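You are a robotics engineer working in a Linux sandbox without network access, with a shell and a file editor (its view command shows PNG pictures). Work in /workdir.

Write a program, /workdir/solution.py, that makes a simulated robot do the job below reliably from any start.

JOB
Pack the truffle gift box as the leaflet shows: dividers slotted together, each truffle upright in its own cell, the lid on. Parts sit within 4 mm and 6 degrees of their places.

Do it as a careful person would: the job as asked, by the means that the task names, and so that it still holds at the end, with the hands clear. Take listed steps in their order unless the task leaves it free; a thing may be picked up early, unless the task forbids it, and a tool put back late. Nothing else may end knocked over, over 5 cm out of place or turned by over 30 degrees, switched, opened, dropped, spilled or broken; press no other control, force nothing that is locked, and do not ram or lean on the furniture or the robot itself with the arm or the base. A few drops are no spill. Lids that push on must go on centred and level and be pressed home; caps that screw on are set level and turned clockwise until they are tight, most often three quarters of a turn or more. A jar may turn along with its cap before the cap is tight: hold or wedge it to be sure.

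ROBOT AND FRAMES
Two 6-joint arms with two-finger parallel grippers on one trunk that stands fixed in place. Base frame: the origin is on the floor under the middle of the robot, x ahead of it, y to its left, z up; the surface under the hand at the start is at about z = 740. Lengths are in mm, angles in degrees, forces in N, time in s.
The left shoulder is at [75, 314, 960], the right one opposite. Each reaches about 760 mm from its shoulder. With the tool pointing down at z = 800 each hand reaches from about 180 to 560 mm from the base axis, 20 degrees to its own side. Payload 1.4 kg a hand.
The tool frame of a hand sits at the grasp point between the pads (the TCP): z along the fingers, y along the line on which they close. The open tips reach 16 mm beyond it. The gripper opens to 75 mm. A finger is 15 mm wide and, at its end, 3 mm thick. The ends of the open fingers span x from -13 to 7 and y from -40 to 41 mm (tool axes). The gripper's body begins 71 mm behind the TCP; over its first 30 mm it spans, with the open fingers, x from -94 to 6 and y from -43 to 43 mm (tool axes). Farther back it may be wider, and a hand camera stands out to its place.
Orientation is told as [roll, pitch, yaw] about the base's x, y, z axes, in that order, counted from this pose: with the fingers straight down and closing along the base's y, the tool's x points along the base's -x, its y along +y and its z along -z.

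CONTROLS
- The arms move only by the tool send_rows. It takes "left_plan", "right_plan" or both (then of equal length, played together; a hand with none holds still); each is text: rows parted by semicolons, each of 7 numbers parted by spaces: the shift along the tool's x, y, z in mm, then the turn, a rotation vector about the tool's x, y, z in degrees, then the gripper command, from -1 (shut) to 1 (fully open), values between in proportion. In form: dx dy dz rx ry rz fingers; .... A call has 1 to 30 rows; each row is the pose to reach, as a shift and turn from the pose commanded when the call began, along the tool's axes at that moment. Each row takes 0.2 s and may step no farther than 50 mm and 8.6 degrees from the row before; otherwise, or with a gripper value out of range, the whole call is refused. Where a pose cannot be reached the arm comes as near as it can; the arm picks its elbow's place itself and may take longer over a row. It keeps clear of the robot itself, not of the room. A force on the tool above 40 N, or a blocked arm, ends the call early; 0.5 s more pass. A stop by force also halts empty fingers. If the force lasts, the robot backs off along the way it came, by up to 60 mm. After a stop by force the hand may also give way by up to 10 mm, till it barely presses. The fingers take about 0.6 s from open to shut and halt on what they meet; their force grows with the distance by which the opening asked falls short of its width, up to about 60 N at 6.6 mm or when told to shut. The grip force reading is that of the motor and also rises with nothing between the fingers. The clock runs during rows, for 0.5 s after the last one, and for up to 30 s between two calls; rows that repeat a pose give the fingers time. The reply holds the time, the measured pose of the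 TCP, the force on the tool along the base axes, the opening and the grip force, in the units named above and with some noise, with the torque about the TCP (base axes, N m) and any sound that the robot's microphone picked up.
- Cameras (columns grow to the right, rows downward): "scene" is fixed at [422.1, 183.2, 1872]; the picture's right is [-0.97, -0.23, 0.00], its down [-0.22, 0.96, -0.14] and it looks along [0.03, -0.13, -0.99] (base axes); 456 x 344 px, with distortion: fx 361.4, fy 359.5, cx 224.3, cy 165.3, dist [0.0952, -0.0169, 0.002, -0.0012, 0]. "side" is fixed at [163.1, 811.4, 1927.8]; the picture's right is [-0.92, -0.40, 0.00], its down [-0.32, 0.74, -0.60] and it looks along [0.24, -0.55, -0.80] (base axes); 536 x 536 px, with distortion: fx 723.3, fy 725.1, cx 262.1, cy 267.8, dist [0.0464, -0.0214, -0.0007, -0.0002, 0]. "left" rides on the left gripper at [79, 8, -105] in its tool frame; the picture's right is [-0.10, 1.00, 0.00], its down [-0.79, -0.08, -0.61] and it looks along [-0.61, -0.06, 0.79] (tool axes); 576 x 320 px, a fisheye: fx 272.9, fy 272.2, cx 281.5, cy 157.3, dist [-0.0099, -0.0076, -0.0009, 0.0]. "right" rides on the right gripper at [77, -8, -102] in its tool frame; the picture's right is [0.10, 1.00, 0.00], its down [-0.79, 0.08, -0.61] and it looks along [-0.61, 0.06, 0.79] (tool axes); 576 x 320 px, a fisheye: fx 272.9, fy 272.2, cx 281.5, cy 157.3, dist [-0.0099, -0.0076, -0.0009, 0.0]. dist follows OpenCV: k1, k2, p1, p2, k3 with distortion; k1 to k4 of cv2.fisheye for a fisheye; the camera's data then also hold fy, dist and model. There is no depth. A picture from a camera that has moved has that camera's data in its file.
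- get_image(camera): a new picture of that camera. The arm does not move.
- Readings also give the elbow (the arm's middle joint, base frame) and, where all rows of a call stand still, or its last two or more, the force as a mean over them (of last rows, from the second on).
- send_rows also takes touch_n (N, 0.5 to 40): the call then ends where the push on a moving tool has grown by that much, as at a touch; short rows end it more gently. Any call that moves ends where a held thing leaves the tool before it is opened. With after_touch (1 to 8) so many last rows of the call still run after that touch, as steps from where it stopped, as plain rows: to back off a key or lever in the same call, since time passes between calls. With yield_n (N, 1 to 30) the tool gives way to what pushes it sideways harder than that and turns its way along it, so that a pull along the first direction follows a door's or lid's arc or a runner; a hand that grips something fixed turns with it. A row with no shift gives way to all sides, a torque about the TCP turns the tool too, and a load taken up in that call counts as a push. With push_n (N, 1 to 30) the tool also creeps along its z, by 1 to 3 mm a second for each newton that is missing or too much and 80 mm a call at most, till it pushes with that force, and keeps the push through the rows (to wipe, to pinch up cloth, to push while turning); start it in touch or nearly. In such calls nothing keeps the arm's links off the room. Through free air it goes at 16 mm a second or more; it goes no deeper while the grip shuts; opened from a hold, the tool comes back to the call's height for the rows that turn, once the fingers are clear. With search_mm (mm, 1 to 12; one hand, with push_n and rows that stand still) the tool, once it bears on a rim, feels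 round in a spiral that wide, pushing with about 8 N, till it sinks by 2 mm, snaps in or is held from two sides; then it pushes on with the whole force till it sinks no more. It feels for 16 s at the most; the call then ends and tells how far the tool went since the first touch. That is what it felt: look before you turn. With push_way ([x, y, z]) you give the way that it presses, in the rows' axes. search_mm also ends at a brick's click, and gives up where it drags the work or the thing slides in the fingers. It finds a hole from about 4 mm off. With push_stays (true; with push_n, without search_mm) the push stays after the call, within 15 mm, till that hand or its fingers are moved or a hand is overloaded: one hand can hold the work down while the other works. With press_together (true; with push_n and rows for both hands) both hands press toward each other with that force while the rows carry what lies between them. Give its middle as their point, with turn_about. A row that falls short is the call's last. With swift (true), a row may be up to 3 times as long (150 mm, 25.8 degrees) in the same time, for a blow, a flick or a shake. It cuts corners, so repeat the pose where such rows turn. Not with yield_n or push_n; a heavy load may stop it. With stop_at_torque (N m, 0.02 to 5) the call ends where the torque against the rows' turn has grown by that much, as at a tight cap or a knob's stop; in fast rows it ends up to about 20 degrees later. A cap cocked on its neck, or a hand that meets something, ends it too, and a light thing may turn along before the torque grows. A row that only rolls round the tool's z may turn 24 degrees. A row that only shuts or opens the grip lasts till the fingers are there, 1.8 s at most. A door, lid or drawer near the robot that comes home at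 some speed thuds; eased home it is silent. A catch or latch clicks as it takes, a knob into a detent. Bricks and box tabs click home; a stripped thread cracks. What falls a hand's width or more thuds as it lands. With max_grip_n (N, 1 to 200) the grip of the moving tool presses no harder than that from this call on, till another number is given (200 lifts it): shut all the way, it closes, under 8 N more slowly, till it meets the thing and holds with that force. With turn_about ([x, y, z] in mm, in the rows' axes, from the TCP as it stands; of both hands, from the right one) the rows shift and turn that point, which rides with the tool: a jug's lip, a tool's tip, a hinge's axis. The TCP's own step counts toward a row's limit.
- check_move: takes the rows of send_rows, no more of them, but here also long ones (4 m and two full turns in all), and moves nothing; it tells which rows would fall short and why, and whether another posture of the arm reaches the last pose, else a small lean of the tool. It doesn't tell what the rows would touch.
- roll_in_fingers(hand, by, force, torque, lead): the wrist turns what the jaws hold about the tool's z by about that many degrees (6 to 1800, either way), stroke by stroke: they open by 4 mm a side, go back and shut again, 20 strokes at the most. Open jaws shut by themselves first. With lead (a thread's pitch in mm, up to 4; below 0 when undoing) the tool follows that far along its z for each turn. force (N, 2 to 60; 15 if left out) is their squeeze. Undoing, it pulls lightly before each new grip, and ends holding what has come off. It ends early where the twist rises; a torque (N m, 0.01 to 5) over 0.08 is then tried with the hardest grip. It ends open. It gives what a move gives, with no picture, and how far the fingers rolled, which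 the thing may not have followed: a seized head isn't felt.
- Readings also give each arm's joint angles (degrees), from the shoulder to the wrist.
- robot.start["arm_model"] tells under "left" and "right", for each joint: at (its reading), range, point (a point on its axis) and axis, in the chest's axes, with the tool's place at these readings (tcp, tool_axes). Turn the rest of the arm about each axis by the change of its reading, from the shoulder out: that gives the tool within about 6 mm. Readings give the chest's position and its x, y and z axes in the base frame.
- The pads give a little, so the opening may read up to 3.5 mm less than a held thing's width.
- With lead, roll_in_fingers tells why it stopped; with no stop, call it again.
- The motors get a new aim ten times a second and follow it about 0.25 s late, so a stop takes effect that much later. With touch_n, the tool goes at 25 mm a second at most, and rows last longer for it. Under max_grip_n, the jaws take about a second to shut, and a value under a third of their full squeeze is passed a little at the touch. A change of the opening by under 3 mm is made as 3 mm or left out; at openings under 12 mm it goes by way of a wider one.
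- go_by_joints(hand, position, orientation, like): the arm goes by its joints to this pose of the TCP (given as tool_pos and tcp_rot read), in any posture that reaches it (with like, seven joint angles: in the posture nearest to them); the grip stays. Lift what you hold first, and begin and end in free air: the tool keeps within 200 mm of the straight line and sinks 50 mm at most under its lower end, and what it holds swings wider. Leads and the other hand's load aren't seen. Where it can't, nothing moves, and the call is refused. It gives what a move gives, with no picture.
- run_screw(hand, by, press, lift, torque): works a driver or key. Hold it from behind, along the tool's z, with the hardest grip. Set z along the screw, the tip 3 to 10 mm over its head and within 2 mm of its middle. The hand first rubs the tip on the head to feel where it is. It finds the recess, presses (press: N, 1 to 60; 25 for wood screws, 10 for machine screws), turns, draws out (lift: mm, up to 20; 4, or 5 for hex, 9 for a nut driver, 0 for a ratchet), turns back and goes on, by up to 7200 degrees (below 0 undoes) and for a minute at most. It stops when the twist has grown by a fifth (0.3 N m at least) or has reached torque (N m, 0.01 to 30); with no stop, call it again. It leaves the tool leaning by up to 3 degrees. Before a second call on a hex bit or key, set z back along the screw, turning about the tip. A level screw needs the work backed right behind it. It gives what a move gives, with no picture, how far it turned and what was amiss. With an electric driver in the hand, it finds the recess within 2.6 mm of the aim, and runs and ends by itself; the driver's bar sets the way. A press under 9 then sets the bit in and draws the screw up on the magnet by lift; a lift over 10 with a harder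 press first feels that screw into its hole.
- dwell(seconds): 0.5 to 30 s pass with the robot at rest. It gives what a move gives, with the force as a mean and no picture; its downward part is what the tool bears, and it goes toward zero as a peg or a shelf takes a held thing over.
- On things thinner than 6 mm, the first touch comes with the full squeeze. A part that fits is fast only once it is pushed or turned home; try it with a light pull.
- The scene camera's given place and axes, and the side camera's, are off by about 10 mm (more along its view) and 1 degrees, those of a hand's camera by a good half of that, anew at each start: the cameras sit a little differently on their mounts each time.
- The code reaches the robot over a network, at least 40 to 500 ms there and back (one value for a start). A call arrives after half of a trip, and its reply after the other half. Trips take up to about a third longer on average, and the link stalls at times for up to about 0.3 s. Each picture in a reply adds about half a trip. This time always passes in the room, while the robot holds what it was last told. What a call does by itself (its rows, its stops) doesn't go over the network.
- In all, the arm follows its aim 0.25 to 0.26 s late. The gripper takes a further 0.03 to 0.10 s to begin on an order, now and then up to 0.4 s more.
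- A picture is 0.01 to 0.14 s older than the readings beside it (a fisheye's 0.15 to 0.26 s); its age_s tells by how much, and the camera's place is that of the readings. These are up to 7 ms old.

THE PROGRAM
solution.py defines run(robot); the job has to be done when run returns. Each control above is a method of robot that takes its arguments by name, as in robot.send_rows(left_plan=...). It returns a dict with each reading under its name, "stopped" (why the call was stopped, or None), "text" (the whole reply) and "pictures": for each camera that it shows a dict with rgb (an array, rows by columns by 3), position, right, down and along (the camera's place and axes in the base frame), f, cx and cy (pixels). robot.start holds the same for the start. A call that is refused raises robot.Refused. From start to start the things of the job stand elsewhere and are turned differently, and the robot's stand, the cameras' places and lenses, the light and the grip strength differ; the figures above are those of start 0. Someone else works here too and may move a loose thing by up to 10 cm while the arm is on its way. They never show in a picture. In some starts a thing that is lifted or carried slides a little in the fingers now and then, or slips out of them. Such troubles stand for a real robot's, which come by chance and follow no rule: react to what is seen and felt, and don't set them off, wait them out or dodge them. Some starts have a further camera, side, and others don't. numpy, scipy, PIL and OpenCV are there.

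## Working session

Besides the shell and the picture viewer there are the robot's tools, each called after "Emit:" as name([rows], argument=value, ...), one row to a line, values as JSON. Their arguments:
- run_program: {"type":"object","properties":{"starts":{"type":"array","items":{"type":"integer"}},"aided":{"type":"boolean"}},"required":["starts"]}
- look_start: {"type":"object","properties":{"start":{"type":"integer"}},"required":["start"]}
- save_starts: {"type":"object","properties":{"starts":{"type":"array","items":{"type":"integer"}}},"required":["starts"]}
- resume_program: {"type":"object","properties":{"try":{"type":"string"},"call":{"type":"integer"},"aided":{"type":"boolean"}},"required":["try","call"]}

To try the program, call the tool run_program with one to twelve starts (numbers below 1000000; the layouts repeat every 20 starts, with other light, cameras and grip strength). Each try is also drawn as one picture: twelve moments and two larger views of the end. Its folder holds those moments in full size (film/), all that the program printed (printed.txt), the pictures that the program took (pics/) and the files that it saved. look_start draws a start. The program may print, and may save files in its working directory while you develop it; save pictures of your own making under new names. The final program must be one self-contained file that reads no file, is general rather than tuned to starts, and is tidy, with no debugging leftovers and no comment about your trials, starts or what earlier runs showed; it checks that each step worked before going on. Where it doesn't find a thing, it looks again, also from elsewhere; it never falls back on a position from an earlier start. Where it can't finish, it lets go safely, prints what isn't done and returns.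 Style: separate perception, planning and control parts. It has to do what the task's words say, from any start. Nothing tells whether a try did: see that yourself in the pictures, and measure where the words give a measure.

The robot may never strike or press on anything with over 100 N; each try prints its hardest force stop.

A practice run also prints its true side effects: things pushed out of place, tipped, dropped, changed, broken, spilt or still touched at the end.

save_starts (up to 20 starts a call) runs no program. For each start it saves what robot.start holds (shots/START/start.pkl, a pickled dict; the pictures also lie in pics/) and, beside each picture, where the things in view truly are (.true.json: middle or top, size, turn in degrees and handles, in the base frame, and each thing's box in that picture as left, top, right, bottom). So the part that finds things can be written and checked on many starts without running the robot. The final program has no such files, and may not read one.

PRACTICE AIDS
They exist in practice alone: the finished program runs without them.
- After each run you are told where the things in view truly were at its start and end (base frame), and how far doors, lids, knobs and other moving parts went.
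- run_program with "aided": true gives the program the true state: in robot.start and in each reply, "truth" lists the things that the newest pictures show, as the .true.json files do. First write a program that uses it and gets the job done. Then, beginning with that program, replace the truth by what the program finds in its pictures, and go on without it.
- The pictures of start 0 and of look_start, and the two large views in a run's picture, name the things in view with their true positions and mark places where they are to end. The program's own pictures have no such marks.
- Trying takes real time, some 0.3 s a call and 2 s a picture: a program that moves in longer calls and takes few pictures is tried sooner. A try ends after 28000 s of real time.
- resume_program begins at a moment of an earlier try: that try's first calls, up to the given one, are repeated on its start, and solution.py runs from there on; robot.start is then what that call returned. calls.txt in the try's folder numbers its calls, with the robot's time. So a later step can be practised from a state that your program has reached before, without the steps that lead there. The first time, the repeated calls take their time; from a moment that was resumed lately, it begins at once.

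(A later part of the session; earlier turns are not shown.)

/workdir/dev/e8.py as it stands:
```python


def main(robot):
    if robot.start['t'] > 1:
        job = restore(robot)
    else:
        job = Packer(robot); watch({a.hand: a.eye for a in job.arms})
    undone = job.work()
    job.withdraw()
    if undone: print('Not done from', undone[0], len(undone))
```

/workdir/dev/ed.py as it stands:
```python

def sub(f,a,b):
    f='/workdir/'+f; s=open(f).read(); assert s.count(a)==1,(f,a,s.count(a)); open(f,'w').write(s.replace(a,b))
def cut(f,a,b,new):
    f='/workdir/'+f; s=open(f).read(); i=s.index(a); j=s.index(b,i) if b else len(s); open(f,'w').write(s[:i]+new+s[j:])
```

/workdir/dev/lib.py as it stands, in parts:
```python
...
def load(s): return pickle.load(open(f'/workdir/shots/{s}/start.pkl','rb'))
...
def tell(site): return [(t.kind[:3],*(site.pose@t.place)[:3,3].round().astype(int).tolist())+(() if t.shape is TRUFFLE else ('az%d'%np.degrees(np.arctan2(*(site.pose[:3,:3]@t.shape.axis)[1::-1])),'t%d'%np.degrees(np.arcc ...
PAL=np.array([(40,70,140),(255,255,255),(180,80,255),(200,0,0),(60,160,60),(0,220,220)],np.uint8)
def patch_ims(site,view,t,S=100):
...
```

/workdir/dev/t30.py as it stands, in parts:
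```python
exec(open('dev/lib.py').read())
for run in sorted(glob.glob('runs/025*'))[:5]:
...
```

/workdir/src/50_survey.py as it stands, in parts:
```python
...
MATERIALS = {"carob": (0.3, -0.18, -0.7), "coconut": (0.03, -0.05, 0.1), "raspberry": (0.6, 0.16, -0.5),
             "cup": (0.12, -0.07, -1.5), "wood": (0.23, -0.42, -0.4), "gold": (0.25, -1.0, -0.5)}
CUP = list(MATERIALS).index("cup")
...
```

View /tmp/a.png

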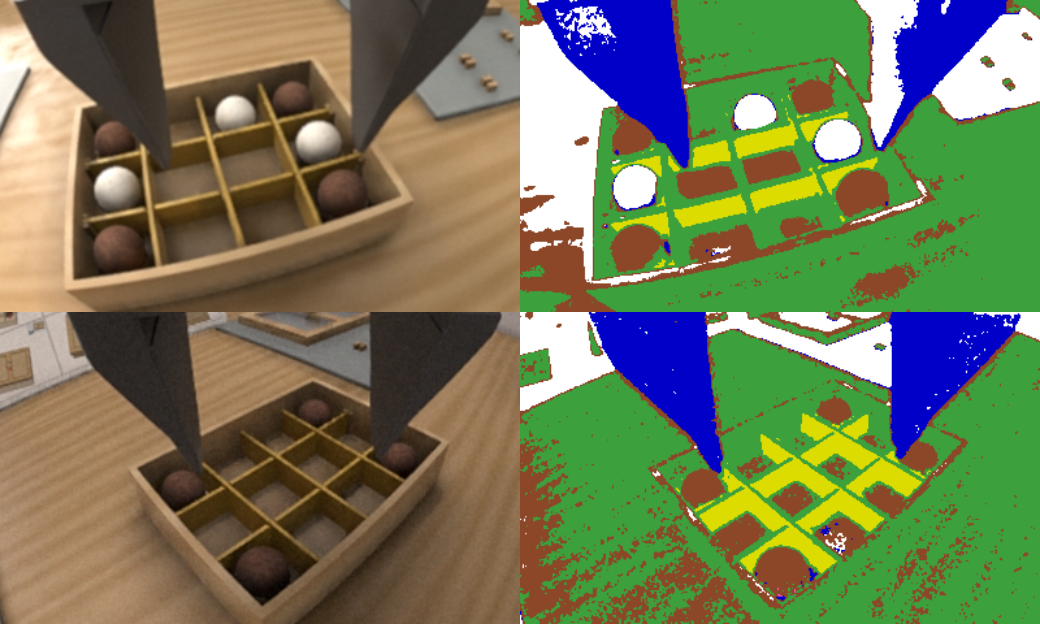

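```bash
cd /workdir; python - <<'E'
import sys; sys.path.insert(0,'dev')
from ed import *
sub('src/50_survey.py','''             "cup": (0.12, -0.07, -1.5), "wood": (0.23, -0.42, -0.4), "gold": (0.25, -1.0, -0.5)}''','''             "cup": (0.15, -0.13, -1.4), "pale wood": (0.17, -0.26, -0.3), "wood": (0.25, -0.45, -0.4), "gold": (0.25, -1.0, -0.5)}''')
s=open('dev/lib.py').read().replace('(200,0,0),(60,160,60)','(200,0,0),(120,200,120),(60,160,60)'); open('dev/lib.py','w').write(s)
E
python dev/t36.py; python - <<'E'
import pickle,numpy as np
R=pickle.load(open('/tmp/R.pkl','rb'))
for x in R:
    if x[6].sum()>12:
        s=x[6][:4].sum()/x[6].sum()
        if (x[3]=='empty' and s>0.35) or (x[3]!='empty' and s<0.58): print(x[0][-8:],x[1],x[3],'%.2f %.2f'%(s,x[5]),x[6].round().astype(int))
E
```

```text
0 carob 56 share [0.76 0.78 0.85 0.9  0.93 0.94 0.95] own [0.76 0.77 0.83 0.88] sup [0.64 0.72 0.87 0.96] wrong 0 few 0
0 coconut 53 share [0.53 0.79 0.88 0.93 0.97 0.98 0.99] own [0.49 0.79 0.84 0.91] sup [0.54 0.77 0.88 1.  ] wrong 0 few 0
0 raspberry 58 share [0.   0.92 0.94 0.96 1.   1.   1.  ] own [0.   0.89 0.91 0.94] sup [0.36 0.7  0.85 0.96] wrong 1 few 0
1 carob 202 share [0.35 0.56 0.71 0.83 0.92 0.96 0.97] own [0.35 0.56 0.71 0.82] sup [0.5  0.71 0.83 0.93] wrong 0 few 13
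1 coconut 197 share [0.67 0.73 0.8  0.89 0.96 0.98 0.99] own [0.66 0.72 0.78 0.86] sup [0.63 0.76 0.88 0.96] wrong 0 few 0
1 raspberry 158 share [0.79 0.86 0.91 0.95 0.99 1.   1.  ] own [0.33 0.77 0.84 0.9 ] sup [0.47 0.64 0.84 0.93] wrong 0 few 1
1 empty 128 share [0.   0.   0.   0.   0.   0.29 0.66] own [0. 0. 0. 0.] sup [0.27 0.43 0.61 0.74] wrong 128 few 8
4_start1 436 carob 0.41 0.60 [9 0 0 0 4 8 0]
4_start1 443 carob 0.44 0.60 [9 0 0 0 3 8 0]
4_start3 405 carob 0.45 0.50 [10  0  0  0  0  5  7]
start104 472 carob 0.56 0.60 [7 0 0 0 0 5 0]
start106 449 raspberry 0.00 0.36 [ 0  0  0  0 14 37 23]
start106 465 empty 0.63 0.63 [ 7  0 25  0  7  5  7]
start106 516 empty 0.66 0.62 [ 4  0 39  0  2 20  0]
start112 313 coconut 0.53 0.72 [ 0 37  0  3  5  3 27]
start110 484 carob 0.35 0.60 [ 7  0  0  0  0 10  3]
```

```bash
cd /workdir; wc src/*.py dev/dbg.py dev/e8.py dev/e11.py; cat src/50_survey.py
```

```text
  112   377  2959 src/10_geom.py
   38   244  1856 src/20_kin.py
  258  1601 12142 src/25_shapes.py
  164  1024  8157 src/30_view.py
  112   647  5580 src/35_fit.py
   49   304  2444 src/40_find.py
  195  1109  9301 src/45_eye.py
  176  1083  8446 src/50_survey.py
  132   852  5749 src/55_plan.py
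  184   870  8121 src/60_arm.py
  424  2157 18186 src/70_skills.py
  189   814  8023 src/80_job.py
  101   522  4761 dev/dbg.py
   10    30   262 dev/e8.py
   33   200  1571 dev/e11.py
 2177 11834 97558 total


FLAVOURS = ("carob", "coconut", "raspberry")
GRID_STEP = 2.5

# Colours against the trays' grey, as the logarithms of red over green, blue over green, and green.
MATERIALS = {"carob": (0.3, -0.18, -0.7), "coconut": (0.03, -0.05, 0.1), "raspberry": (0.6, 0.16, -0.5),
             "cup": (0.15, -0.13, -1.4), "pale wood": (0.17, -0.26, -0.3), "wood": (0.25, -0.45, -0.4), "gold": (0.25, -1.0, -0.5)}
CUP = list(MATERIALS).index("cup")


def directions(count):
    """Unit vectors, spread evenly all round."""
    z = 1 - (2 * np.arange(count) + 1) / count
    angles = np.arange(count) * np.pi * (3 - np.sqrt(5))
    return np.stack([np.sqrt(1 - z * z) * np.cos(angles), np.sqrt(1 - z * z) * np.sin(angles), z], 1)


ALL_ROUND = directions(400)


def level_grid(half_length, half_width, z):
    return np.stack(np.meshgrid(*(np.arange(-half, half, GRID_STEP) for half in (half_length, half_width)), [z]), -1)[:, :, 0]


def within(points, size, margin=0.0):
    return np.all(np.abs(points[..., :2]) < size[:2] + margin, -1)


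def tray_grid(margin):
    """Points on a tray and on the table round it, in the tray's frame."""
    grid = level_grid(*TRAY_SIZE[:2] + margin, 0.0)
    grid[within(grid, TRAY_SIZE), 2] = TRAY_SIZE[2]
    return grid


def clear_of(points, site, other, size, margin):
    """Of these points in the site's frame, those that lie outside the other site."""
    return points[~within(apply(inverse(other.pose) @ site.pose, points), size, margin)]


def tray_colour(view):
    colours, shown = view.sample(tray_grid(-5)[::4, ::4])
    return np.median(colours[shown], 0) if shown.sum() > 20 else view.grey


def materials(view, points):
    """For each point, 1 for the material that its colour is nearest to; all 0 where it doesn't show."""
    colours, shown = view.sample(points)
    red, green, blue = np.moveaxis(np.log(colours / view.grey + 0.03), -1, 0)
    away = np.stack([red - green, blue - green, green], -1)[..., None, :] - list(MATERIALS.values())
    return np.eye(len(MATERIALS))[np.linalg.norm(away * (1, 1, 0.12), axis=-1).argmin(-1)] * shown[..., None]


def flavour(site, views, truffle):
    """A truffle's kind by its colour; None if a view shows something else there. Cups often look like carob."""
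    points, votes = apply(truffle.place, Truffle.CENTRE) + TRUFFLE_RADIUS * ALL_ROUND, []
    for view in views:
        eye = view.pose[:3, 3]
        facing = (unit(eye - points) * ALL_ROUND).sum(1)
        votes.append((facing * (facing > 0.35) * ~site.hides(points, eye, truffle)) @ materials(view, points))
    shares = [(vote[:CUP + 1].sum() + 3) / (vote.sum() + 3) for vote in votes]
    tally = np.sum(votes, 0)[:len(FLAVOURS)]
    best = (tally * (0.4, 1, 1)).argmax()
    note("flavour", FLAVOURS[best], float(min(shares)), np.array(votes))
    return FLAVOURS[best] if min(shares) > 0.55 and tally[best] > 8 else None


def add_truffle(site, views, place, spread, least, stances=TOPPLED):
    """Adds a truffle to the site's list if one shows near this place, with at least that share of its outline.

    It is taken to stand, unless one of the other stances fits clearly better.
    """
    truffle = Thing("truffle", TRUFFLE, place)
    support = site.fit(truffle, views, (spread, spread, 1))
    truffle.kind = flavour(site, views, truffle)
    if not truffle.kind:
        return False
    trials = [Thing(truffle.kind, shape, truffle.place) for shape in stances if support < 0.92]
    supports = [support] + [site.fit(trial, views) - 0.05 for trial in trials]
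    note("stance", float(support), float(max(supports[1:], default=0) + 0.05))
    if max(supports) > least:
        site.things.append([truffle, *trials][np.argmax(supports)])
    return max(supports) > least


def find_truffles(site, views, feet):
    """Adds to the site's list the truffles that stand or lie on any of these points."""
    total, count = 0.0, 0.0
    for view in views:
        eye, T = view.pose[:3, 3], inverse(view.pose)
        points, tangents = (part[..., 3:-2, :] for part in Truffle.rims(feet + Truffle.CENTRE, eye, 18))
        at, normals = view.outline(apply(T, points), rotate(T, tangents))
        crowns = feet + Truffle.CENTRE + (0, 0, 8)
        shown = view.shows(at) & ~site.hides(crowns, eye)[:, None]
        total += (view.edge_response(at, normals, False, 2) * shown).mean(-1) * ~materials(view, crowns)[:, CUP + 1:].any(1)
        count += shown.mean(-1)
    scores = total / np.maximum(count, min(1.6, 0.7 * len(views)))
    for _ in range(30):
        best = scores.argmax()
        if scores[best] < 0.3:
            break
        note("peak", float(scores[best]), feet[best])
        found = add_truffle(site, views, pose(feet[best]), 2, 0.55)
        scores[np.linalg.norm(feet - feet[best], axis=1) < TRUFFLE_RADIUS * (1.7 if found else 0.7)] = 0


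def survey_tray(tray, views, box, lid):
    """Lists the dividers and the truffles on the tray and next to it."""
    find_dividers(tray, views)
    feet = clear_of(clear_of(tray_grid(40).reshape(-1, 3), tray, box, BOX_SIZE, 5), tray, lid, LID_SIZE, 5)
    for card in tray.things:
        feet = feet[~within(apply(inverse(card.place), feet), np.array([card.shape.half + 5, TRUFFLE_RADIUS - 2]))]
    find_truffles(tray, views, feet)


def survey_box(box, views, trays):
    """Lists anew the truffles in the box's cells, on top of them, and on the table round the box."""
    box.things = [thing for thing in box.things if thing not in box.truffles or any(in_cell(thing, cell) for cell in CELLS)]
    feet = level_grid(*BOX_SIZE[:2] + (170, 110), 0.0).reshape(-1, 3)
    for site, size, margin in [(box, BOX_SIZE, 10)] + [(tray, TRAY_SIZE, 0) for tray in trays]:
        feet = clear_of(feet, box, site, size, margin)
    find_truffles(box, views, np.vstack([feet, level_grid(*BOX_SIZE[:2] - 15, RIB_TOP).reshape(-1, 3)]))
    for cell in CELLS:
        check_cell(box, views, cell)


def in_cell(thing, cell):
    return thing.kind in FLAVOURS and np.linalg.norm(thing.place[:3, 3] - cell[:3, 3]) < 12


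def check_cell(box, views, cell):
    """Lists anew what is in the cell. A truffle that was stood there is taken to be upright still."""
    known = next((thing for thing in box.things if in_cell(thing, cell)), None)
    box.things = [thing for thing in box.things if thing is not known]
    stood = known and known.shape is TRUFFLE
    add_truffle(box, views, known.place if known else cell, 3, 0.3, () if stood else TOPPLED)


def find_seated(box, views, kind, place):
    """Adds a divider to the box's list if it shows at its place there."""
    thing = Thing(kind, SEATED[kind], place)
    if box.fit(thing, views, (0.5, 1, 0.5)) > 0.5:
        box.things.append(thing)


def find_dividers(tray, views):
    grid = tray_grid(0)
    column = grid[:, :, None] + np.outer((3, 7, 11, 15, 19), (0, 0, 1))
    gold, count = 0.0, 0.0
    for view in views:
        colours, shown = view.sample(column)
        share = np.clip((yellowness(colours) - yellowness(tray_colour(view)) - 0.06) / 0.12, 0, 1)
        gold += (share * shown).mean(-1)
        count += shown.mean(-1)
    gold = (gold / np.maximum(count, 0.8)).astype(np.float32)
    yaws = np.arange(0, 180, 3.0)
    half = int(SHORT_DIVIDER.half / GRID_STEP)
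    bar = np.zeros((2 * half + 1,) * 2, np.float32)
    bar[half] = 1 / len(bar)
    bars = [cv2.warpAffine(bar, cv2.getRotationMatrix2D((half, half), -yaw, 1), bar.shape) for yaw in yaws]
    for _ in range(8):
        scores = np.array([cv2.filter2D(gold, -1, bar, borderType=cv2.BORDER_CONSTANT) for bar in bars])
        k, row, column = np.unravel_index(scores.argmax(), scores.shape)
        if scores[k, row, column] < 0.33:
            break
        place = flat_pose(*grid[row, column], yaws[k])
        along, across = np.moveaxis(apply(inverse(place), grid)[..., :2], -1, 0)
        strip = (np.abs(across) < 4) & (np.abs(along) < 125) & (gold > 0.6 * scores[k, row, column])
        first, last = np.percentile(along[strip], (2, 98))
        gold[(np.abs(across) < 25) & (np.abs(along) < 125)] = 0
        kind, shape = ("long divider", LONG_DIVIDER) if last - first > 127 else ("short divider", SHORT_DIVIDER)
        thing = Thing(kind, shape, place @ shift((first + last) / 2))
        note("bar", float(scores[k, row, column]), place[:3, 3], yaws[k], float(last - first))
        if last - first > 90 and tray.fit(thing, views, (5, 1.5, 1)) > 0.25:
            tray.things.append(thing)
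```

```bash
cd /workdir; cat src/80_job.py; cat dev/dbg.py dev/e8.py dev/mk.sh
```

```text
class Packer:
    """The job, step by step. A step that runs into trouble is begun again after a fresh look round."""

    TRIES = 5

    def __init__(self, robot):
        self.robot = robot
        self.left, self.right = self.arms = [Arm(robot, hand) for hand in ("left", "right")]
        self.box, self.lid = Site("box", BOX), Site("lid", LID)
        self.trays = {arm: Site(arm.hand + " tray", TRAY) for arm in self.arms}
        self.box_at_hand = self.troubled = False
        self.steps = self.plan()

    def plan(self):
        """The steps, as (name, function, its arguments)."""
        return ([("wake the %s arm" % arm.hand, wake, arm) for arm in (self.right, self.left)]
                + [("find the box, the lid and the trays", self.take_overview)]
                + [("calibrate the %s arm" % arm.hand, self.calibrate, arm) for arm in self.arms]
                + [("place a " + kind, self.transfer, kind, place) for kind, place in leaflet()]
                + [("push the %s tray back" % arm.hand, self.tidy, arm) for arm in self.arms]
                + [("check the truffles", self.inspect), ("put the lid on", self.close_box)])

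    def work(self):
        """Goes through the steps, and returns the names of those that aren't done."""
        undone = []
        while self.steps:
            checkpoint(self)
            name, step, *arguments = self.steps[0]
            if not any(self.attempt(name, step, arguments) for _ in range(self.TRIES)):
                if self.carrier or step not in (self.tidy, self.inspect):
                    break
                undone.append(name)
            self.steps.pop(0)
        return undone + [name for name, *_ in self.steps]

    def attempt(self, name, step, arguments):
        try:
            if self.troubled:
                self.recover()
            step(*arguments)
            self.troubled = False
        except Trouble as trouble:
            print("Trouble (%s): %s" % (name, trouble))
            note("TROUBLE", name, trouble)
            self.troubled = True
        return not self.troubled

    @property
    def carrier(self):
        """The arm that holds something, if any."""
        return next((arm for arm in self.arms if arm.load), None)

    def use(self, arm):
        """Gives the work space to this arm."""
        for other in self.arms:
            if other is not arm:
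                other.park()
        return arm

    def recover(self):
        """Clears the hands, and forgets what may have changed."""
        for arm in self.arms:
            if not arm.load and arm.asked_opening < 14:
                arm.fingers(arm.opening + 4 if arm.opening > 16 else 16)
            arm.park()
            if arm.load:
                check_load(arm, arm.eye.view())
            self.trays[arm].things = []
        self.box_at_hand = False
        self.take_overview()

    def take_overview(self):
        """Finds the sites with the fixed cameras."""
        for arm in self.arms:
            arm.park()
        sites = {"box": self.box, "lid": self.lid, "left": self.trays[self.left], "right": self.trays[self.right]}
        for camera in ("scene", "side", "scene"):
            if sites and camera in self.robot.start["pictures"]:
                for name, found in overview(View(self.robot.get_image(camera=camera)["pictures"][camera])).items():
                    if found is not None and name in sites:
                        sites.pop(name).take_hint(found)
        for site in sites.values():
            if site.pose is None:
                raise Trouble("can't find the " + site.name)

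    def bring_box(self):
        """Makes sure that the box stands at the work place."""
        for _ in range(4):
            if self.box_at_hand:
                return
            arm = self.use(self.right if self.left.load else self.left)
            find(arm, self.box)
            self.box_at_hand = at_work_place(self.box, 32, 14)
            if not self.box_at_hand:
                fetch_box(arm, self.box)
        raise Trouble("the box doesn't come along")

    def calibrate(self, arm):
        self.bring_box()
        calibrate(self.use(arm), self.box)

    def choose(self, kind):
        """The nearest loose part of this kind, and the arm that has it on its tray."""
        def choices():
            return [(arm, thing) for arm, tray in self.trays.items() for thing in tray.things if thing.kind == kind]

        for arm in sorted(self.arms, key=lambda arm: len(self.trays[arm].things)):
            if not choices():
                survey(self.use(arm), self.trays[arm], self.box, self.lid)
        if not choices():
            raise Trouble("can't find a " + kind)
        return min(choices(), key=lambda choice: self.trays[choice[0]].distance(choice[1]))

    def packed(self, kind, place):
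        return next((thing for thing in self.box.things if thing.kind == kind and apart(thing.place, place) < 12), None)

    def transfer(self, kind, place):
        """Brings a part from its tray to its place in the box, unless it is there."""
        self.bring_box()
        if self.troubled and not self.carrier and not self.packed(kind, place):
            find_packed(self.box, look_into(self.use(self.left), self.box), kind, place)
        if self.packed(kind, place):
            return
        arm, thing = (self.carrier, self.carrier.load) if self.carrier else self.choose(kind)
        tray, place = self.trays[self.use(arm)], facing_on(self.box, place, -45 * arm.side)
        if thing.shape is TRUFFLE:
            if not arm.load:
                take_truffle(arm, tray, thing, place)
            set_truffle(arm, self.box, place)
        else:
            if not arm.load:
                pull_tray(arm, tray, thing)
                take_card(arm, tray, thing)
            set_card(arm, self.box, place)

    def tidy(self, arm):
        tray = self.trays[arm]
        if tray.home is not None:
            return_tray(self.use(arm), tray)

    def inspect(self):
        """Looks at all truffles once more, and sets right those that are missing or off their places."""
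        for _ in range(4):
            self.bring_box()
            for kind, place in leaflet():
                self.transfer(kind, place)
            check_truffles(self.box, look_into(self.use(self.left), self.box))
            parts = [(self.packed(kind, place), place) for kind, place in leaflet()]
            askew = [(thing, place) for thing, place in parts if thing and apart(thing.place, place) > TOLERANCE]
            note("inspect", *["%+.1f,%+.1f" % tuple(t.place[:2, 3] - p[:2, 3]) if t else None for t, p in parts[5:]])
            if not askew and all(thing for thing, _ in parts):
                return
            for truffle, cell in askew:
                centre_truffle(self.left, self.box, truffle, cell)
        raise Trouble("a truffle stays off its place")

    def close_box(self):
        arm, watcher = self.right, self.left
        if not arm.load:
            if apart(self.lid.pose, self.box.last_seen) < BOX_SIZE[1]:
                self.box.pose, self.lid.pose = self.box.last_seen, at_height(self.lid.pose, TABLE_Z + WINDOW)
                watch_box(watcher, self.box)
                if is_closed(watcher, self.box):
                    return
            find(self.use(arm), self.lid)
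            take_lid(arm, self.lid)
        self.bring_box()
        watch_box(watcher, self.box)
        see_box(watcher, self.box)
        set_lid(arm, watcher, self.box)

    def withdraw(self):
        for arm in sorted(self.arms, key=lambda arm: arm.load is not None):
            with suppress(Trouble):
                if arm.load:
                    put_back(arm)
            with suppress(Trouble):
                arm.let_go(max(arm.opening + 3, 16) if arm.asked_opening < 14 else arm.asked_opening)
                arm.park()


def run(robot):
    packer = Packer(robot)
    undone = packer.work()
    packer.withdraw()
    for name in undone:
        print("Not done:", name)


import pickle, time
np.set_printoptions(precision=2, suppress=True, linewidth=200)
NOTES = open('notes.txt', 'w'); LOG = []; T0 = time.time(); STATE = {'n': 0, 'truth': None, 'pic': None}


def note(tag, *args, fit=None):
    print('%4d %4.0f %s' % (STATE['n'], time.time() - T0, tag), *['%.2f' % a if isinstance(a, float) else a for a in args], flush=True, file=NOTES)
    if fit is not None and fit.sights:
        im = cv2.resize(fit.sights[0][0].rgb[..., ::-1], None, fx=2, fy=2, interpolation=cv2.INTER_CUBIC)
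        for (view, _, _), (at, _), shown, good in zip(fit.sights, fit._outlines(fit.x), fit.shown, fit.matched):
            if view.rgb is not fit.sights[0][0].rgb: continue
            for u, g in zip(at[shown], good[shown]):
                x, y = np.rint(u * 2 + .5).astype(int); im[y:y + 2, x:x + 2] = (0, 255, 0) if g else (0, 0, 255)
        STATE['k'] = STATE.get('k', 0) + 1
        cv2.imwrite('fit_%03d_%03d_%s.jpg' % (STATE['n'], STATE['k'], tag), im[::-1, ::-1], [1, 93, cv2.IMWRITE_JPEG_SAMPLING_FACTOR, cv2.IMWRITE_JPEG_SAMPLING_FACTOR_444])


class Spy:
    def __init__(s, robot): s.robot = robot; s.start = robot.start; s.Refused = robot.Refused; s.last = robot.start

    def __getattr__(s, name):
        def call(**kw):
            STATE['n'] += 1
            r = getattr(s.robot, name)(**kw)
            if r.get('truth'): STATE['truth'] = r['truth']
            if name == 'get_image':
                LOG.append(dict(n=STATE['n'], cam=kw['camera'], pic=r['pictures'][kw['camera']], truth=r.get('truth'),
                                read={k: v for k, v in s.last.items() if k not in ('pictures', 'truth', 'text')},
                                state={k: copy.deepcopy(f()) for k, f in WATCH.items()}))
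            else: s.last = r
            return r
        return call


WATCH = {}; MOVES = []


_look = Eye.look
def look(self, site, spreads=(NEAR, FAR), covers=(), **kw):
    names = {id(v): k for k, v in globals().items() if isinstance(v, Shape)}; load = self.arm.load
    info = dict(shape=names[id(site.shape)], pose=site.pose, things=[(t.kind, names[id(t.shape)], t.place) for t in site.things],
                held=[(names[id(load.shape)], load.held)] if load else [], covers=[(names[id(s)], T) for s, T in covers], spreads=spreads)
    view = _look(self, site, spreads, covers, **kw)
    info['result'] = view.pose if view else None; LOG[-1]['look'] = info
    return view
Eye.look = look


def watch(eyes):
    for h, e in eyes.items():
        WATCH[h] = lambda e=e: dict(mount=e.mount, pose=e.arm.pose, offsets=e.arm.offsets, drift=e.arm.drift, lean=e.arm.lean)


def checkpoint(job):
    save(job, '%02d' % len(job.steps)); note('step', job.steps[0][0])


def run(robot):
    try: main(Spy(robot))
    except Trouble as e: print('TROUBLE', e)
    finally: pickle.dump(LOG, open('log.pkl', 'wb'))


def save(job, name):
    """checkpoint for resume_program"""
    robot = job.robot
    class P(pickle.Pickler):
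        def persistent_id(s, o):
            if o is robot: return 'robot'
            if isinstance(o, Shape): return next(k for k, v in globals().items() if v is o)
            if isinstance(o, (type, type(save))) and globals().get(o.__name__) is o: return o.__name__
            if isinstance(o, dict) and 'pictures' in o: return 'reply'
    steps, job.steps = job.steps, len(job.steps)
    P(open('cp_%s.pkl' % name, 'wb')).dump((STATE['n'], job)); job.steps = steps; note('checkpoint', name, 'call', STATE['n'])
    open('cp_%s.key' % name, 'w').write(repr(robot.last['left_tool_pos'] + robot.last['right_tool_pos']))


def restore(robot, path=None):
    import glob
    if path is None:
        here = np.array(list(robot.start['left_tool_pos']) + list(robot.start['right_tool_pos']))
        keys = sorted(glob.glob('/workdir/runs/*/cp_*.key'), reverse=True)
        path = min(keys, key=lambda k: round(np.abs(np.array(eval(open(k).read())) - here).max(), 2))[:-3] + 'pkl'
    print('resumed', path)
    class U(pickle.Unpickler):
        def persistent_load(s, k): return robot if k == 'robot' else robot.start if k == 'reply' else globals()[k]
    STATE['n'], job = U(open(path, 'rb')).load(); watch({a.hand: a.eye for a in job.arms})
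    job.steps = job.plan()[-job.steps:]; job.troubled = False
    return job


def truth(name, near=None):
    ts = [t for t in STATE['truth'] or [] if name in t['name']]
    if near is not None: ts = sorted(ts, key=lambda t: np.hypot(*(near[:2, 3] - t['centre'][:2])))[:1]
    return [(*[int(v) for v in t['centre']], int(t['yaw']), t['tilt']) for t in ts]


def report(site):
    print('site', site.pose[:3, 3], round(heading(site.pose), 1), [(t.kind[:5], *np.round((site.pose @ t.place)[:2, 3]).astype(int).tolist()) for t in site.things])


def main(robot):
    if robot.start['t'] > 1:
        job = restore(robot)
    else:
        job = Packer(robot); watch({a.hand: a.eye for a in job.arms})
    undone = job.work()
    job.withdraw()
    if undone: print('Not done from', undone[0], len(undone))
cd /workdir; cat src/*.py dev/dbg.py dev/$1.py > solution.py; python -c "import ast;ast.parse(open('solution.py').read())"
```

```bash
cd /workdir; cat src/70_skills.py
```

```text
def wake(arm):
    """Parks the arm and finds how its camera sits."""
    with suppress(Trouble):
        arm.swing_to(parking_pose(arm.side))
    for yaw in (0, -25, 25):
        arm.move(parking_pose(arm.side) @ turn(z=yaw * arm.side))
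        shots = []
        for opening in (20, 45, Arm.OPEN):
            arm.fingers(opening)
            shots.append((arm.eye.picture(), arm.opening))
        if arm.eye.fit_mount(shots):
            break


def find(arm, site):
    """Looks for the box or the lid where it is thought to be and where it last was, from one side after the other."""
    arm.attend(site)
    guesses = [site.pose] + [T for T in [site.last_seen] if T is not None and apart(T, site.pose) > 40]
    for ahead, aside, height, yaw in ((-80, 0, 110, 0), (-110, 50, 160, -20), (-110, -50, 160, 20)):
        for site.pose in (T for T in guesses if T[1, 3] * arm.side > -170):
            arm.move(viewpoint(arm, site, ahead, aside, height, yaw, 20), opening=Arm.OPEN)
            if arm.eye.look(site, (UNKNOWN, FAR), least=0.55):
                return
    raise Trouble("can't find the " + site.name)


def fetch_box(arm, box):
    """Draws the box to the work place by an end wall."""
    end = inverse(box.pose) @ facing(box.pose, 90 * arm.side)
    depth, opening = (9, 14) if box.things else (12, 30)
    grip = end @ wall_grip(arm, box.pose @ end, depth)
    for height in (45, 18):
        arm.move(shift(z=height) @ box.pose @ grip, opening=opening)
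        arm.see(box)
    arm.move(box.pose @ grip, step=15, touching=True)
    arm.fingers(2.5, rest=4)
    box.pose = flat_pose(*WORK_PLACE, TABLE_Z, 90 * arm.side) @ inverse(end)
    arm.move(shift(z=1) @ box.pose @ grip, step=15, touching=True)
    arm.fingers(min(opening, 20))
    arm.move(shift(z=50) @ arm.pose)


def calibrate(arm, box):
    """Learns the arm's errors by looking at the box from three sides."""
    sightings = []
    arm.attend(box)
    for ahead, aside, height, yaw in ((-60, 0, 110, 0), (-20, 55, 90, -35), (-20, -55, 90, 35)):
        arm.move(viewpoint(arm, box, ahead, aside, height, yaw), opening=Arm.OPEN)
        arm.see(box, *((NEAR, UNKNOWN) if sightings else (UNKNOWN, FAR)))
        sightings.append((arm.read_pose, inverse(arm.pose) @ box.pose))
        if not arm.eye.learn(box, sightings):
            arm.set_errors(np.zeros(3), np.zeros(3))
            raise Trouble("the looks at the box don't agree")


def survey(arm, tray, box, lid):
    """Finds the dividers and the truffles on the tray and next to it."""
    tray.things, views = [], []
    arm.attend(tray)
    for ahead, aside, yaw in ((-90, 50, -45), (-125, 0, 0), (-90, -50, 45)):
        arm.move(viewpoint(arm, tray, ahead, aside, 130, yaw), opening=Arm.OPEN)
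        view = arm.eye.look(tray, [(4, 1, 1.5, 0.4) if views else (18, 2.5, 1.5, 0.4)])
        views += [view] if view else []
    if not views:
        raise Trouble("can't find the " + tray.name)
    find_dividers(tray, views)
    find_truffles(tray, views, 40, [(box, BOX_SIZE), (lid, LID_SIZE)])
    note("survey", [(t.kind[:3], *(tray.pose @ t.place)[:2, 3].round().astype(int).tolist()) for t in tray.things])


def aim_at(arm, site, thing, grip, heights, opening):
    """Comes down over a thing, looking at each height; grip is the tool's pose in the thing's frame."""
    arm.attend(site)
    for height in heights:
        for _ in range(3):
            arm.move(shift(z=height) @ site.pose @ thing.place @ grip, opening=opening)
            if site.fit(thing, [arm.see(site, NEAR)], (4, 3, 1)) < 0.45:
                raise Trouble("lost sight of the " + thing.kind)
            if apart(arm.pose, site.pose @ thing.place @ grip) < 3 + height / 8:
                break


def pull_tray(arm, tray, wanted):
    """Draws the tray near by a divider, till the hand can take all of them upright."""
    def reach_with(card, way, spare):
        return arm.reaches(shift(-way, 0, 60) @ tray.pose @ card.place @ card_pinch(card.shape), spare)

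    cards = sorted((thing for thing in tray.things if isinstance(thing.shape, Divider)), key=tray.distance)
    for card in cards:
        card.place = facing_on(tray, card.place, -90 * arm.side)
    if reach_with(wanted, 0, 8):
        return
    way = next((way for way in range(0, 200, 10) if reach_with(cards[-1], way, 22)), None)
    if way is None:
        raise Trouble("can't reach the " + wanted.kind)
    start = tray.pose @ cards[0].place
    hook = inverse(start) @ least_lean(arm, lambda roll: card_grip(start, depth=11, roll=roll * arm.side))
    aim_at(arm, tray, cards[0], hook, (70, 25), 18)
    start = tray.pose @ cards[0].place
    tray.home = tray.pose if tray.home is None else tray.home
    arm.move(start @ hook, step=15)
    # The wrist bends under the pull and would lift the card, so the path sinks.
    end = card_grip(shift(-way - 35, -8 * arm.side) @ start, depth=20)
    arm.move(shift(-30, 0, -8) @ start @ hook, end, step=10, touching=True)
    arm.move(shift(6) @ card_grip(flat_pose(*arm.pose[:2, 3], start[2, 3], heading(start)), depth=18), step=10, touching=True)
    tray.pose = shift(*(arm.pose[:2, 3] - start[:2, 3]) + (3, 0)) @ tray.pose
    arm.rise(45)
    arm.see(tray, (8, 3, 2, 0.5))
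    note("pulled", tray.pose[:3, 3], heading(tray.pose), truth("long"))


def return_tray(arm, tray):
    """Pushes the tray back to where it stood, with a fingertip on each side of its near edge's middle."""
    arm.attend(tray)
    for _ in range(4):
        arm.move(viewpoint(arm, tray, -125, 0, 130), opening=Arm.OPEN)
        arm.see(tray, (10, 4, 1.5, 0.4))
        note("pushed", tray.pose[:3, 3], heading(tray.pose), tray.home[:3, 3], heading(tray.home))
        if apart(tray.pose, tray.home) < 30:
            return
        edge = (-TRAY_SIZE[0], 0, 2)
        start, end = facing(tray.pose, 0) @ tips_at(edge), facing(tray.home, 0) @ tips_at(edge, pitch=10)
        arm.move(shift(-14, 0, 70) @ start, shift(-14, 0, 20) @ start)
        arm.move(shift(-14) @ start, shift(15) @ start, shift(25) @ end, step=10, touching=True)
        tray.pose = shift(*(arm.pose[:2, 3] - start[:2, 3])) @ tray.pose
        arm.move(shift(-20) @ arm.pose, shift(-20, 0, 70) @ arm.pose)
    raise Trouble("the %s doesn't slide back" % tray.name)


def see_box(arm, box, **options):
    """The two arms' errors differ, so this allows more than the box is fetched to."""
    view = arm.see(box, **options)
    if not at_work_place(box, 70, 22):
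        raise Trouble("the box has moved")
    return view


def offset(arm, box, place, **options):
    """Looks how far the load is from a place in the box, along that place's axes."""
    miss = untwist(inverse(place) @ arm.eye.hand_in(see_box(arm, box, **options)) @ arm.load.held)
    note("offset", miss, truth("box"), truth(arm.load.kind, box.pose @ place))
    return miss


def check_grip(arm):
    """A thick load has gone if the fingers have shut."""
    if arm.opening < 16:
        kind, arm.load = arm.load.kind, None
        raise Trouble("the %s isn't in the fingers" % kind)


def check_load(arm, view):
    """Finds whether the load is still in the fingers, and how it lies there now."""
    load = arm.load
    if isinstance(load.shape, Divider):
        held = arm.eye.card_in_hand(view, load.shape, load.held)
        if held is None:
            arm.load = None
            raise Trouble("the %s isn't in the fingers" % load.kind)
    else:
        check_grip(arm)
        held = arm.eye.in_hand(view, TRUFFLE, load.held, (2, 0.3, 2, 0.01, 0.01, 0.01)) if load.shape is TRUFFLE else None
    load.held = load.held if held is None else held


def put_back(arm):
    """Sets the load down where it was taken from."""
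    site = arm.load.source
    arm.attend(site)
    down = arm.carrying_to(site.pose @ arm.load.place)
    arm.move(at_height(arm.pose, TABLE_Z + 110), at_height(down, TABLE_Z + 110), touching=True)
    arm.move(down, step=10, touching=True)
    arm.let_go(arm.opening + 8)
    arm.rise(60, step=15)


def take_card(arm, site, card):
    grip = card_pinch(card.shape)
    aim_at(arm, site, card, grip, (45, 14), 14)
    arm.settle(site.pose @ card.place @ grip, within=1.2)
    error = untwist(inverse(site.pose @ card.place) @ arm.pose @ inverse(grip))
    card.held = inverse(twist(error * IN_PLANE) @ grip)
    arm.grip(site, card, 30)
    arm.rise(12, step=4, rest=0, touching=True)
    arm.rise(60)


def carry_over(arm, box, place):
    """Brings the load to a place over the box, also if the box has been shifted; returns the view from there."""
    arm.attend(box)
    for _ in range(3):
        arm.move(arm.carrying_to(box.pose @ place))
        view = see_box(arm, box)
        if apart(arm.pose, arm.carrying_to(box.pose @ place)) < 8:
            return view
    raise Trouble("the looks at the box don't agree")


def level_card(arm, box, rest):
    """Stands the card on something flat, so that it turns level in the fingers."""
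    card = arm.load
    check_load(arm, carry_over(arm, box, at_height(rest, CLEAR)))
    arm.move(arm.carrying_to(box.pose @ at_height(rest, WINDOW + 12)), arm.carrying_to(box.pose @ shift(z=-7) @ rest),
             step=10, touching=True, max_grip_n=30)
    believed = arm.eye.hand_in(see_box(arm, box, keep=False)) @ card.held
    slip = untwist(inverse(believed) @ flat_pose(*believed[:2, 3], rest[2, 3], heading(believed)))
    note("level", slip, truth(card.kind, box.pose @ rest))
    if abs(slip[2]) > 8:
        raise Trouble("the %s doesn't get down into the box" % card.kind)
    card.held = card.held @ twist(slip * IN_PLANE)
    arm.fingers(0, rest=2, max_grip_n=60)
    arm.move(arm.carrying_to(box.pose @ at_height(rest, WINDOW + 2)), step=10)
    see_box(arm, box)


def skew(card, miss):
    """How far the card's worse end is off its line."""
    return abs(miss[1]) + card.shape.half * abs(np.radians(miss[5]))


def line_up_card(arm, box, hover):
    """Turns the card straight between the walls, which centre it lengthwise, and brings it over its slots.

    Each correction ends on the way down, so that the joints' friction acts as it will in the slots.
    """
    card, goal = arm.load, arm.carrying_to(box.pose @ hover)
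    for _ in range(5):
        arm.move(shift(z=7) @ goal, goal, step=7, touching=True)
        miss = offset(arm, box, hover)
        card.held = card.held @ shift(np.clip(miss[0], -1, 1) - miss[0])
        if skew(card, miss) < 1.0 and miss[2] < 2:
            break
        goal = arm.steered_to(arm.carrying_to(box.pose @ hover))


def set_card(arm, box, place):
    """Slots the card home. It is pushed only lightly, since it wedges in the box if it tilts."""
    card = arm.load
    for aside in (0, 0, -1, 1, -2, 2):
        level_card(arm, box, card_rest(card.shape, place))
        hover = at_height(place, HOVER) @ shift(y=aside)
        line_up_card(arm, box, hover)
        arm.sink(HOVER - BOX_WALL + 9)
        miss = offset(arm, box, place, keep=False)
        if 2 < miss[2] < 8:
            arm.rise(-miss[2] - 2, step=3, touching=True)
            miss = offset(arm, box, place, keep=False)
        if miss[2] < 3 and skew(card, miss) < 3.5:
            break
        arm.move(*(arm.carrying_to(box.pose @ at_height(hover, z)) for z in (WINDOW, CLEAR)), step=8, touching=True)
    else:
        raise Trouble("the %s doesn't go home" % card.kind)
    arm.let_go(16)
    box.things.append(Thing(card.kind, SEATED[card.kind], place))
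    arm.rise(50)


def take_truffle(arm, tray, truffle, cell):
    grip = truffle_grip(cell)
    truffle.place = truffle.place @ turn(z=bearing(arm, tray.pose @ truffle.place) - heading(tray.pose @ truffle.place))
    aim_at(arm, tray, truffle, grip, (30,), 46)
    for _ in range(3):
        arm.move(tray.pose @ truffle.place @ grip, step=10)
        view = arm.see(tray, NEAR)
        if tray.fit(truffle, [view]) < 0.45:
            raise Trouble("lost sight of the " + truffle.kind)
        miss = difference(inverse(truffle.place) @ arm.eye.hand_in(view), grip)
        note("reach", miss)
        if np.all(np.abs(miss[:3]) < (2.0, 2.5, 1.3)):
            break
    else:
        if np.any(np.abs(miss[:3]) > 4):
            raise Trouble("can't get at the " + truffle.kind)
    truffle.held = centred(inverse(arm.eye.hand_in(view)) @ truffle.place, Truffle.CENTRE)
    arm.grip(tray, truffle, 4)
    arm.rise(60, step=15, rest=0, touching=True)
    check_grip(arm)


def steer(arm, box, tool, within, tries):
    """Works the tool to a pose in the box's frame, by sight."""
    for _ in range(tries):
        miss = difference(arm.eye.hand_in(see_box(arm, box)), tool)
        note("steer", miss)
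        if np.hypot(*miss[:2]) < within and -2.5 < miss[2] < 1.3:
            break
        if arm.force[2] > 6:
            raise Trouble("the %s hand doesn't get into the cell" % arm.hand)
        arm.move(arm.steered_to(box.pose @ tool), step=5, touching=True)


def enter_cell(arm, box, tool):
    """Lowers the tool to a pose in the box's frame, with a stop above the dividers."""
    arm.settle(box.pose @ shift(z=12) @ tool, within=1.5, tries=2)
    steer(arm, box, shift(z=12) @ tool, 2.0, 2)
    arm.move(arm.steered_to(box.pose @ tool), step=6, touching=True)
    steer(arm, box, tool, 1.1, 3)


def set_truffle(arm, box, place):
    """Stands the truffle in its cell. The fingers narrow on their way out, so that they can't take the dividers along."""
    truffle = arm.load
    check_load(arm, carry_over(arm, box, shift(z=48) @ place))
    enter_cell(arm, box, place @ shift(*RELEASE) @ inverse(truffle.held))
    check_grip(arm)
    arm.let_go(IN_CELL)
    truffle.place = place
    box.things.append(truffle)
    arm.rise(13, step=5, touching=True)
    arm.fingers(IN_CELL - 5, rest=2)
    arm.rise(32, step=16)
    if box.fit(truffle, [see_box(arm, box)], (3, 3, 1)) < 0.55:
        check_truffles(box, look_into(arm, box))
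    if truffle not in box.things:
        raise Trouble("the %s isn't in its cell" % truffle.kind)
    note("placed", untwist(inverse(place) @ truffle.place)[:2], 1.2, truth("box"), truth(truffle.kind, box.pose @ place))


def centre_truffle(arm, box, truffle, cell):
    tool, opening = centring_pinch(arm, box, truffle, cell)
    arm.attend(box)
    arm.move(at_height(arm.goal, max(arm.goal[2, 3], TABLE_Z + 80)), box.pose @ shift(z=40) @ tool, opening=IN_CELL)
    see_box(arm, box)
    enter_cell(arm, box, tool)
    with suppress(Trouble):   # the fingers may ride over its top, which is told as a loss
        arm.fingers(opening, rest=5, max_grip_n=3)
    arm.fingers(opening + 7)
    arm.rise(40, step=10)
    before = truffle.place
    box.fit(truffle, [see_box(arm, box)], (3, 3, 1))
    note("centred", before[:2, 3] - cell[:2, 3], truffle.place[:2, 3] - cell[:2, 3], truth(truffle.kind, box.pose @ cell))


def look_into(arm, box):
    """Views of the box from two sides."""
    views = []
    arm.attend(box)
    for ahead, aside, yaw in ((-20, 45, -30), (-20, -45, 30)):
        arm.move(viewpoint(arm, box, ahead, aside, 100, yaw), opening=Arm.OPEN)
        views.append(see_box(arm, box))
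    return views


def take_lid(arm, site):
    site.pose = facing(site.pose, 90)
    grip = inverse(site.pose) @ least_lean(arm, lambda pitch: knob_grip(site.pose, pitch))
    arm.move(shift(z=35) @ site.pose @ grip, opening=48)
    arm.see(site)
    arm.move(shift(z=20) @ site.pose @ grip)
    arm.settle(site.pose @ grip, within=1.5)
    hand = arm.eye.hand_in(arm.see(site, NEAR, keep=False))
    note("knob", difference(hand, grip), tilt(grip))
    lid = Thing("lid", LID, np.eye(4))
    lid.held = centred(inverse(hand), (0, 0, KNOB_FOOT))
    arm.grip(site, lid, 45)
    arm.rise(70, step=15)
    check_grip(arm)


def watch_box(arm, box):
    arm.park()
    arm.attend(box)
    arm.move(watching_pose(arm, box), opening=Arm.OPEN)


def see_lid(watcher, box, guess, spread=(2, 2, 2, 1, 1, 1)):
    """The lid's pose in the box's frame."""
    view = watcher.see(box, (2, 0.7, 0.3, 0.1), covers=[(LID, guess)], least=0.3)
    hand = watcher.eye.hand_in(view)
    seen = watcher.eye.in_hand(view, LID, inverse(hand) @ guess, spread)
    if seen is None:
        raise Trouble("lost sight of the lid")
    note("lid", untwist(hand @ seen), truth("box"), truth("lid"))
    return hand @ seen


def is_seated(lid, seat):
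    miss = untwist(inverse(seat) @ lid)
    return np.hypot(*miss[:2]) < 3.5 and miss[2] < 2.8 and np.hypot(*miss[3:5]) < 1.3 and abs(miss[5]) < 2.5


def is_closed(watcher, box):
    with suppress(Trouble):
        return is_seated(see_lid(watcher, box, lid_seat(box)), lid_seat(box))
    return False


def set_lid(arm, watcher, box):
    """Puts the lid on and presses it home, guided by the other hand's camera."""
    def moved(lid, goal, spread=(2, 2, 2, 1, 1, 1), touching=False):
        before = arm.pose
        if touching:
            arm.move(goal, step=3, touching=True)
        else:
            arm.settle(goal, within=0.5)
        check_grip(arm)
        return see_lid(watcher, box, inverse(box.pose) @ arm.pose @ inverse(before) @ box.pose @ lid, spread)

    seat = lid_seat(box)
    arm.attend(box)
    arm.move(*(arm.carrying_to(box.pose @ shift(z=z) @ seat) for z in (50, 25)))
    check_grip(arm)
    lid = see_lid(watcher, box, shift(z=25) @ seat, (6, 6, 6, 3, 3, 3))
    for aside in ((0, 0), (0, 0), (0, 1), (0, -1), (1, 0), (-1, 0)):
        above = seat @ shift(*aside, LID_SKIRT + 4)
        for _ in range(4):
            lid = moved(lid, box.pose @ above @ inverse(box.pose @ lid) @ arm.pose)
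            miss = untwist(inverse(above) @ lid)
            if np.abs(miss[:2]).max() + 1.5 * abs(miss[5]) < 0.8:
                break
        lid = moved(lid, shift(z=-LID_SKIRT - 8 - miss[2]) @ arm.goal, (2, 2, 3, 2, 2, 1), touching=True)
        if is_seated(lid, seat):
            break
        lid = moved(lid, shift(z=LID_SKIRT + 10) @ arm.goal, (2, 2, 3, 2, 2, 1), touching=True)
    else:
        raise Trouble("the lid doesn't go on")
    arm.rise(-10, step=3, touching=True)
    arm.rise(11, touching=True)
    arm.let_go(48)
    arm.rise(70, step=15)
    if not is_closed(watcher, box):
        raise Trouble("the lid didn't stay on")
```

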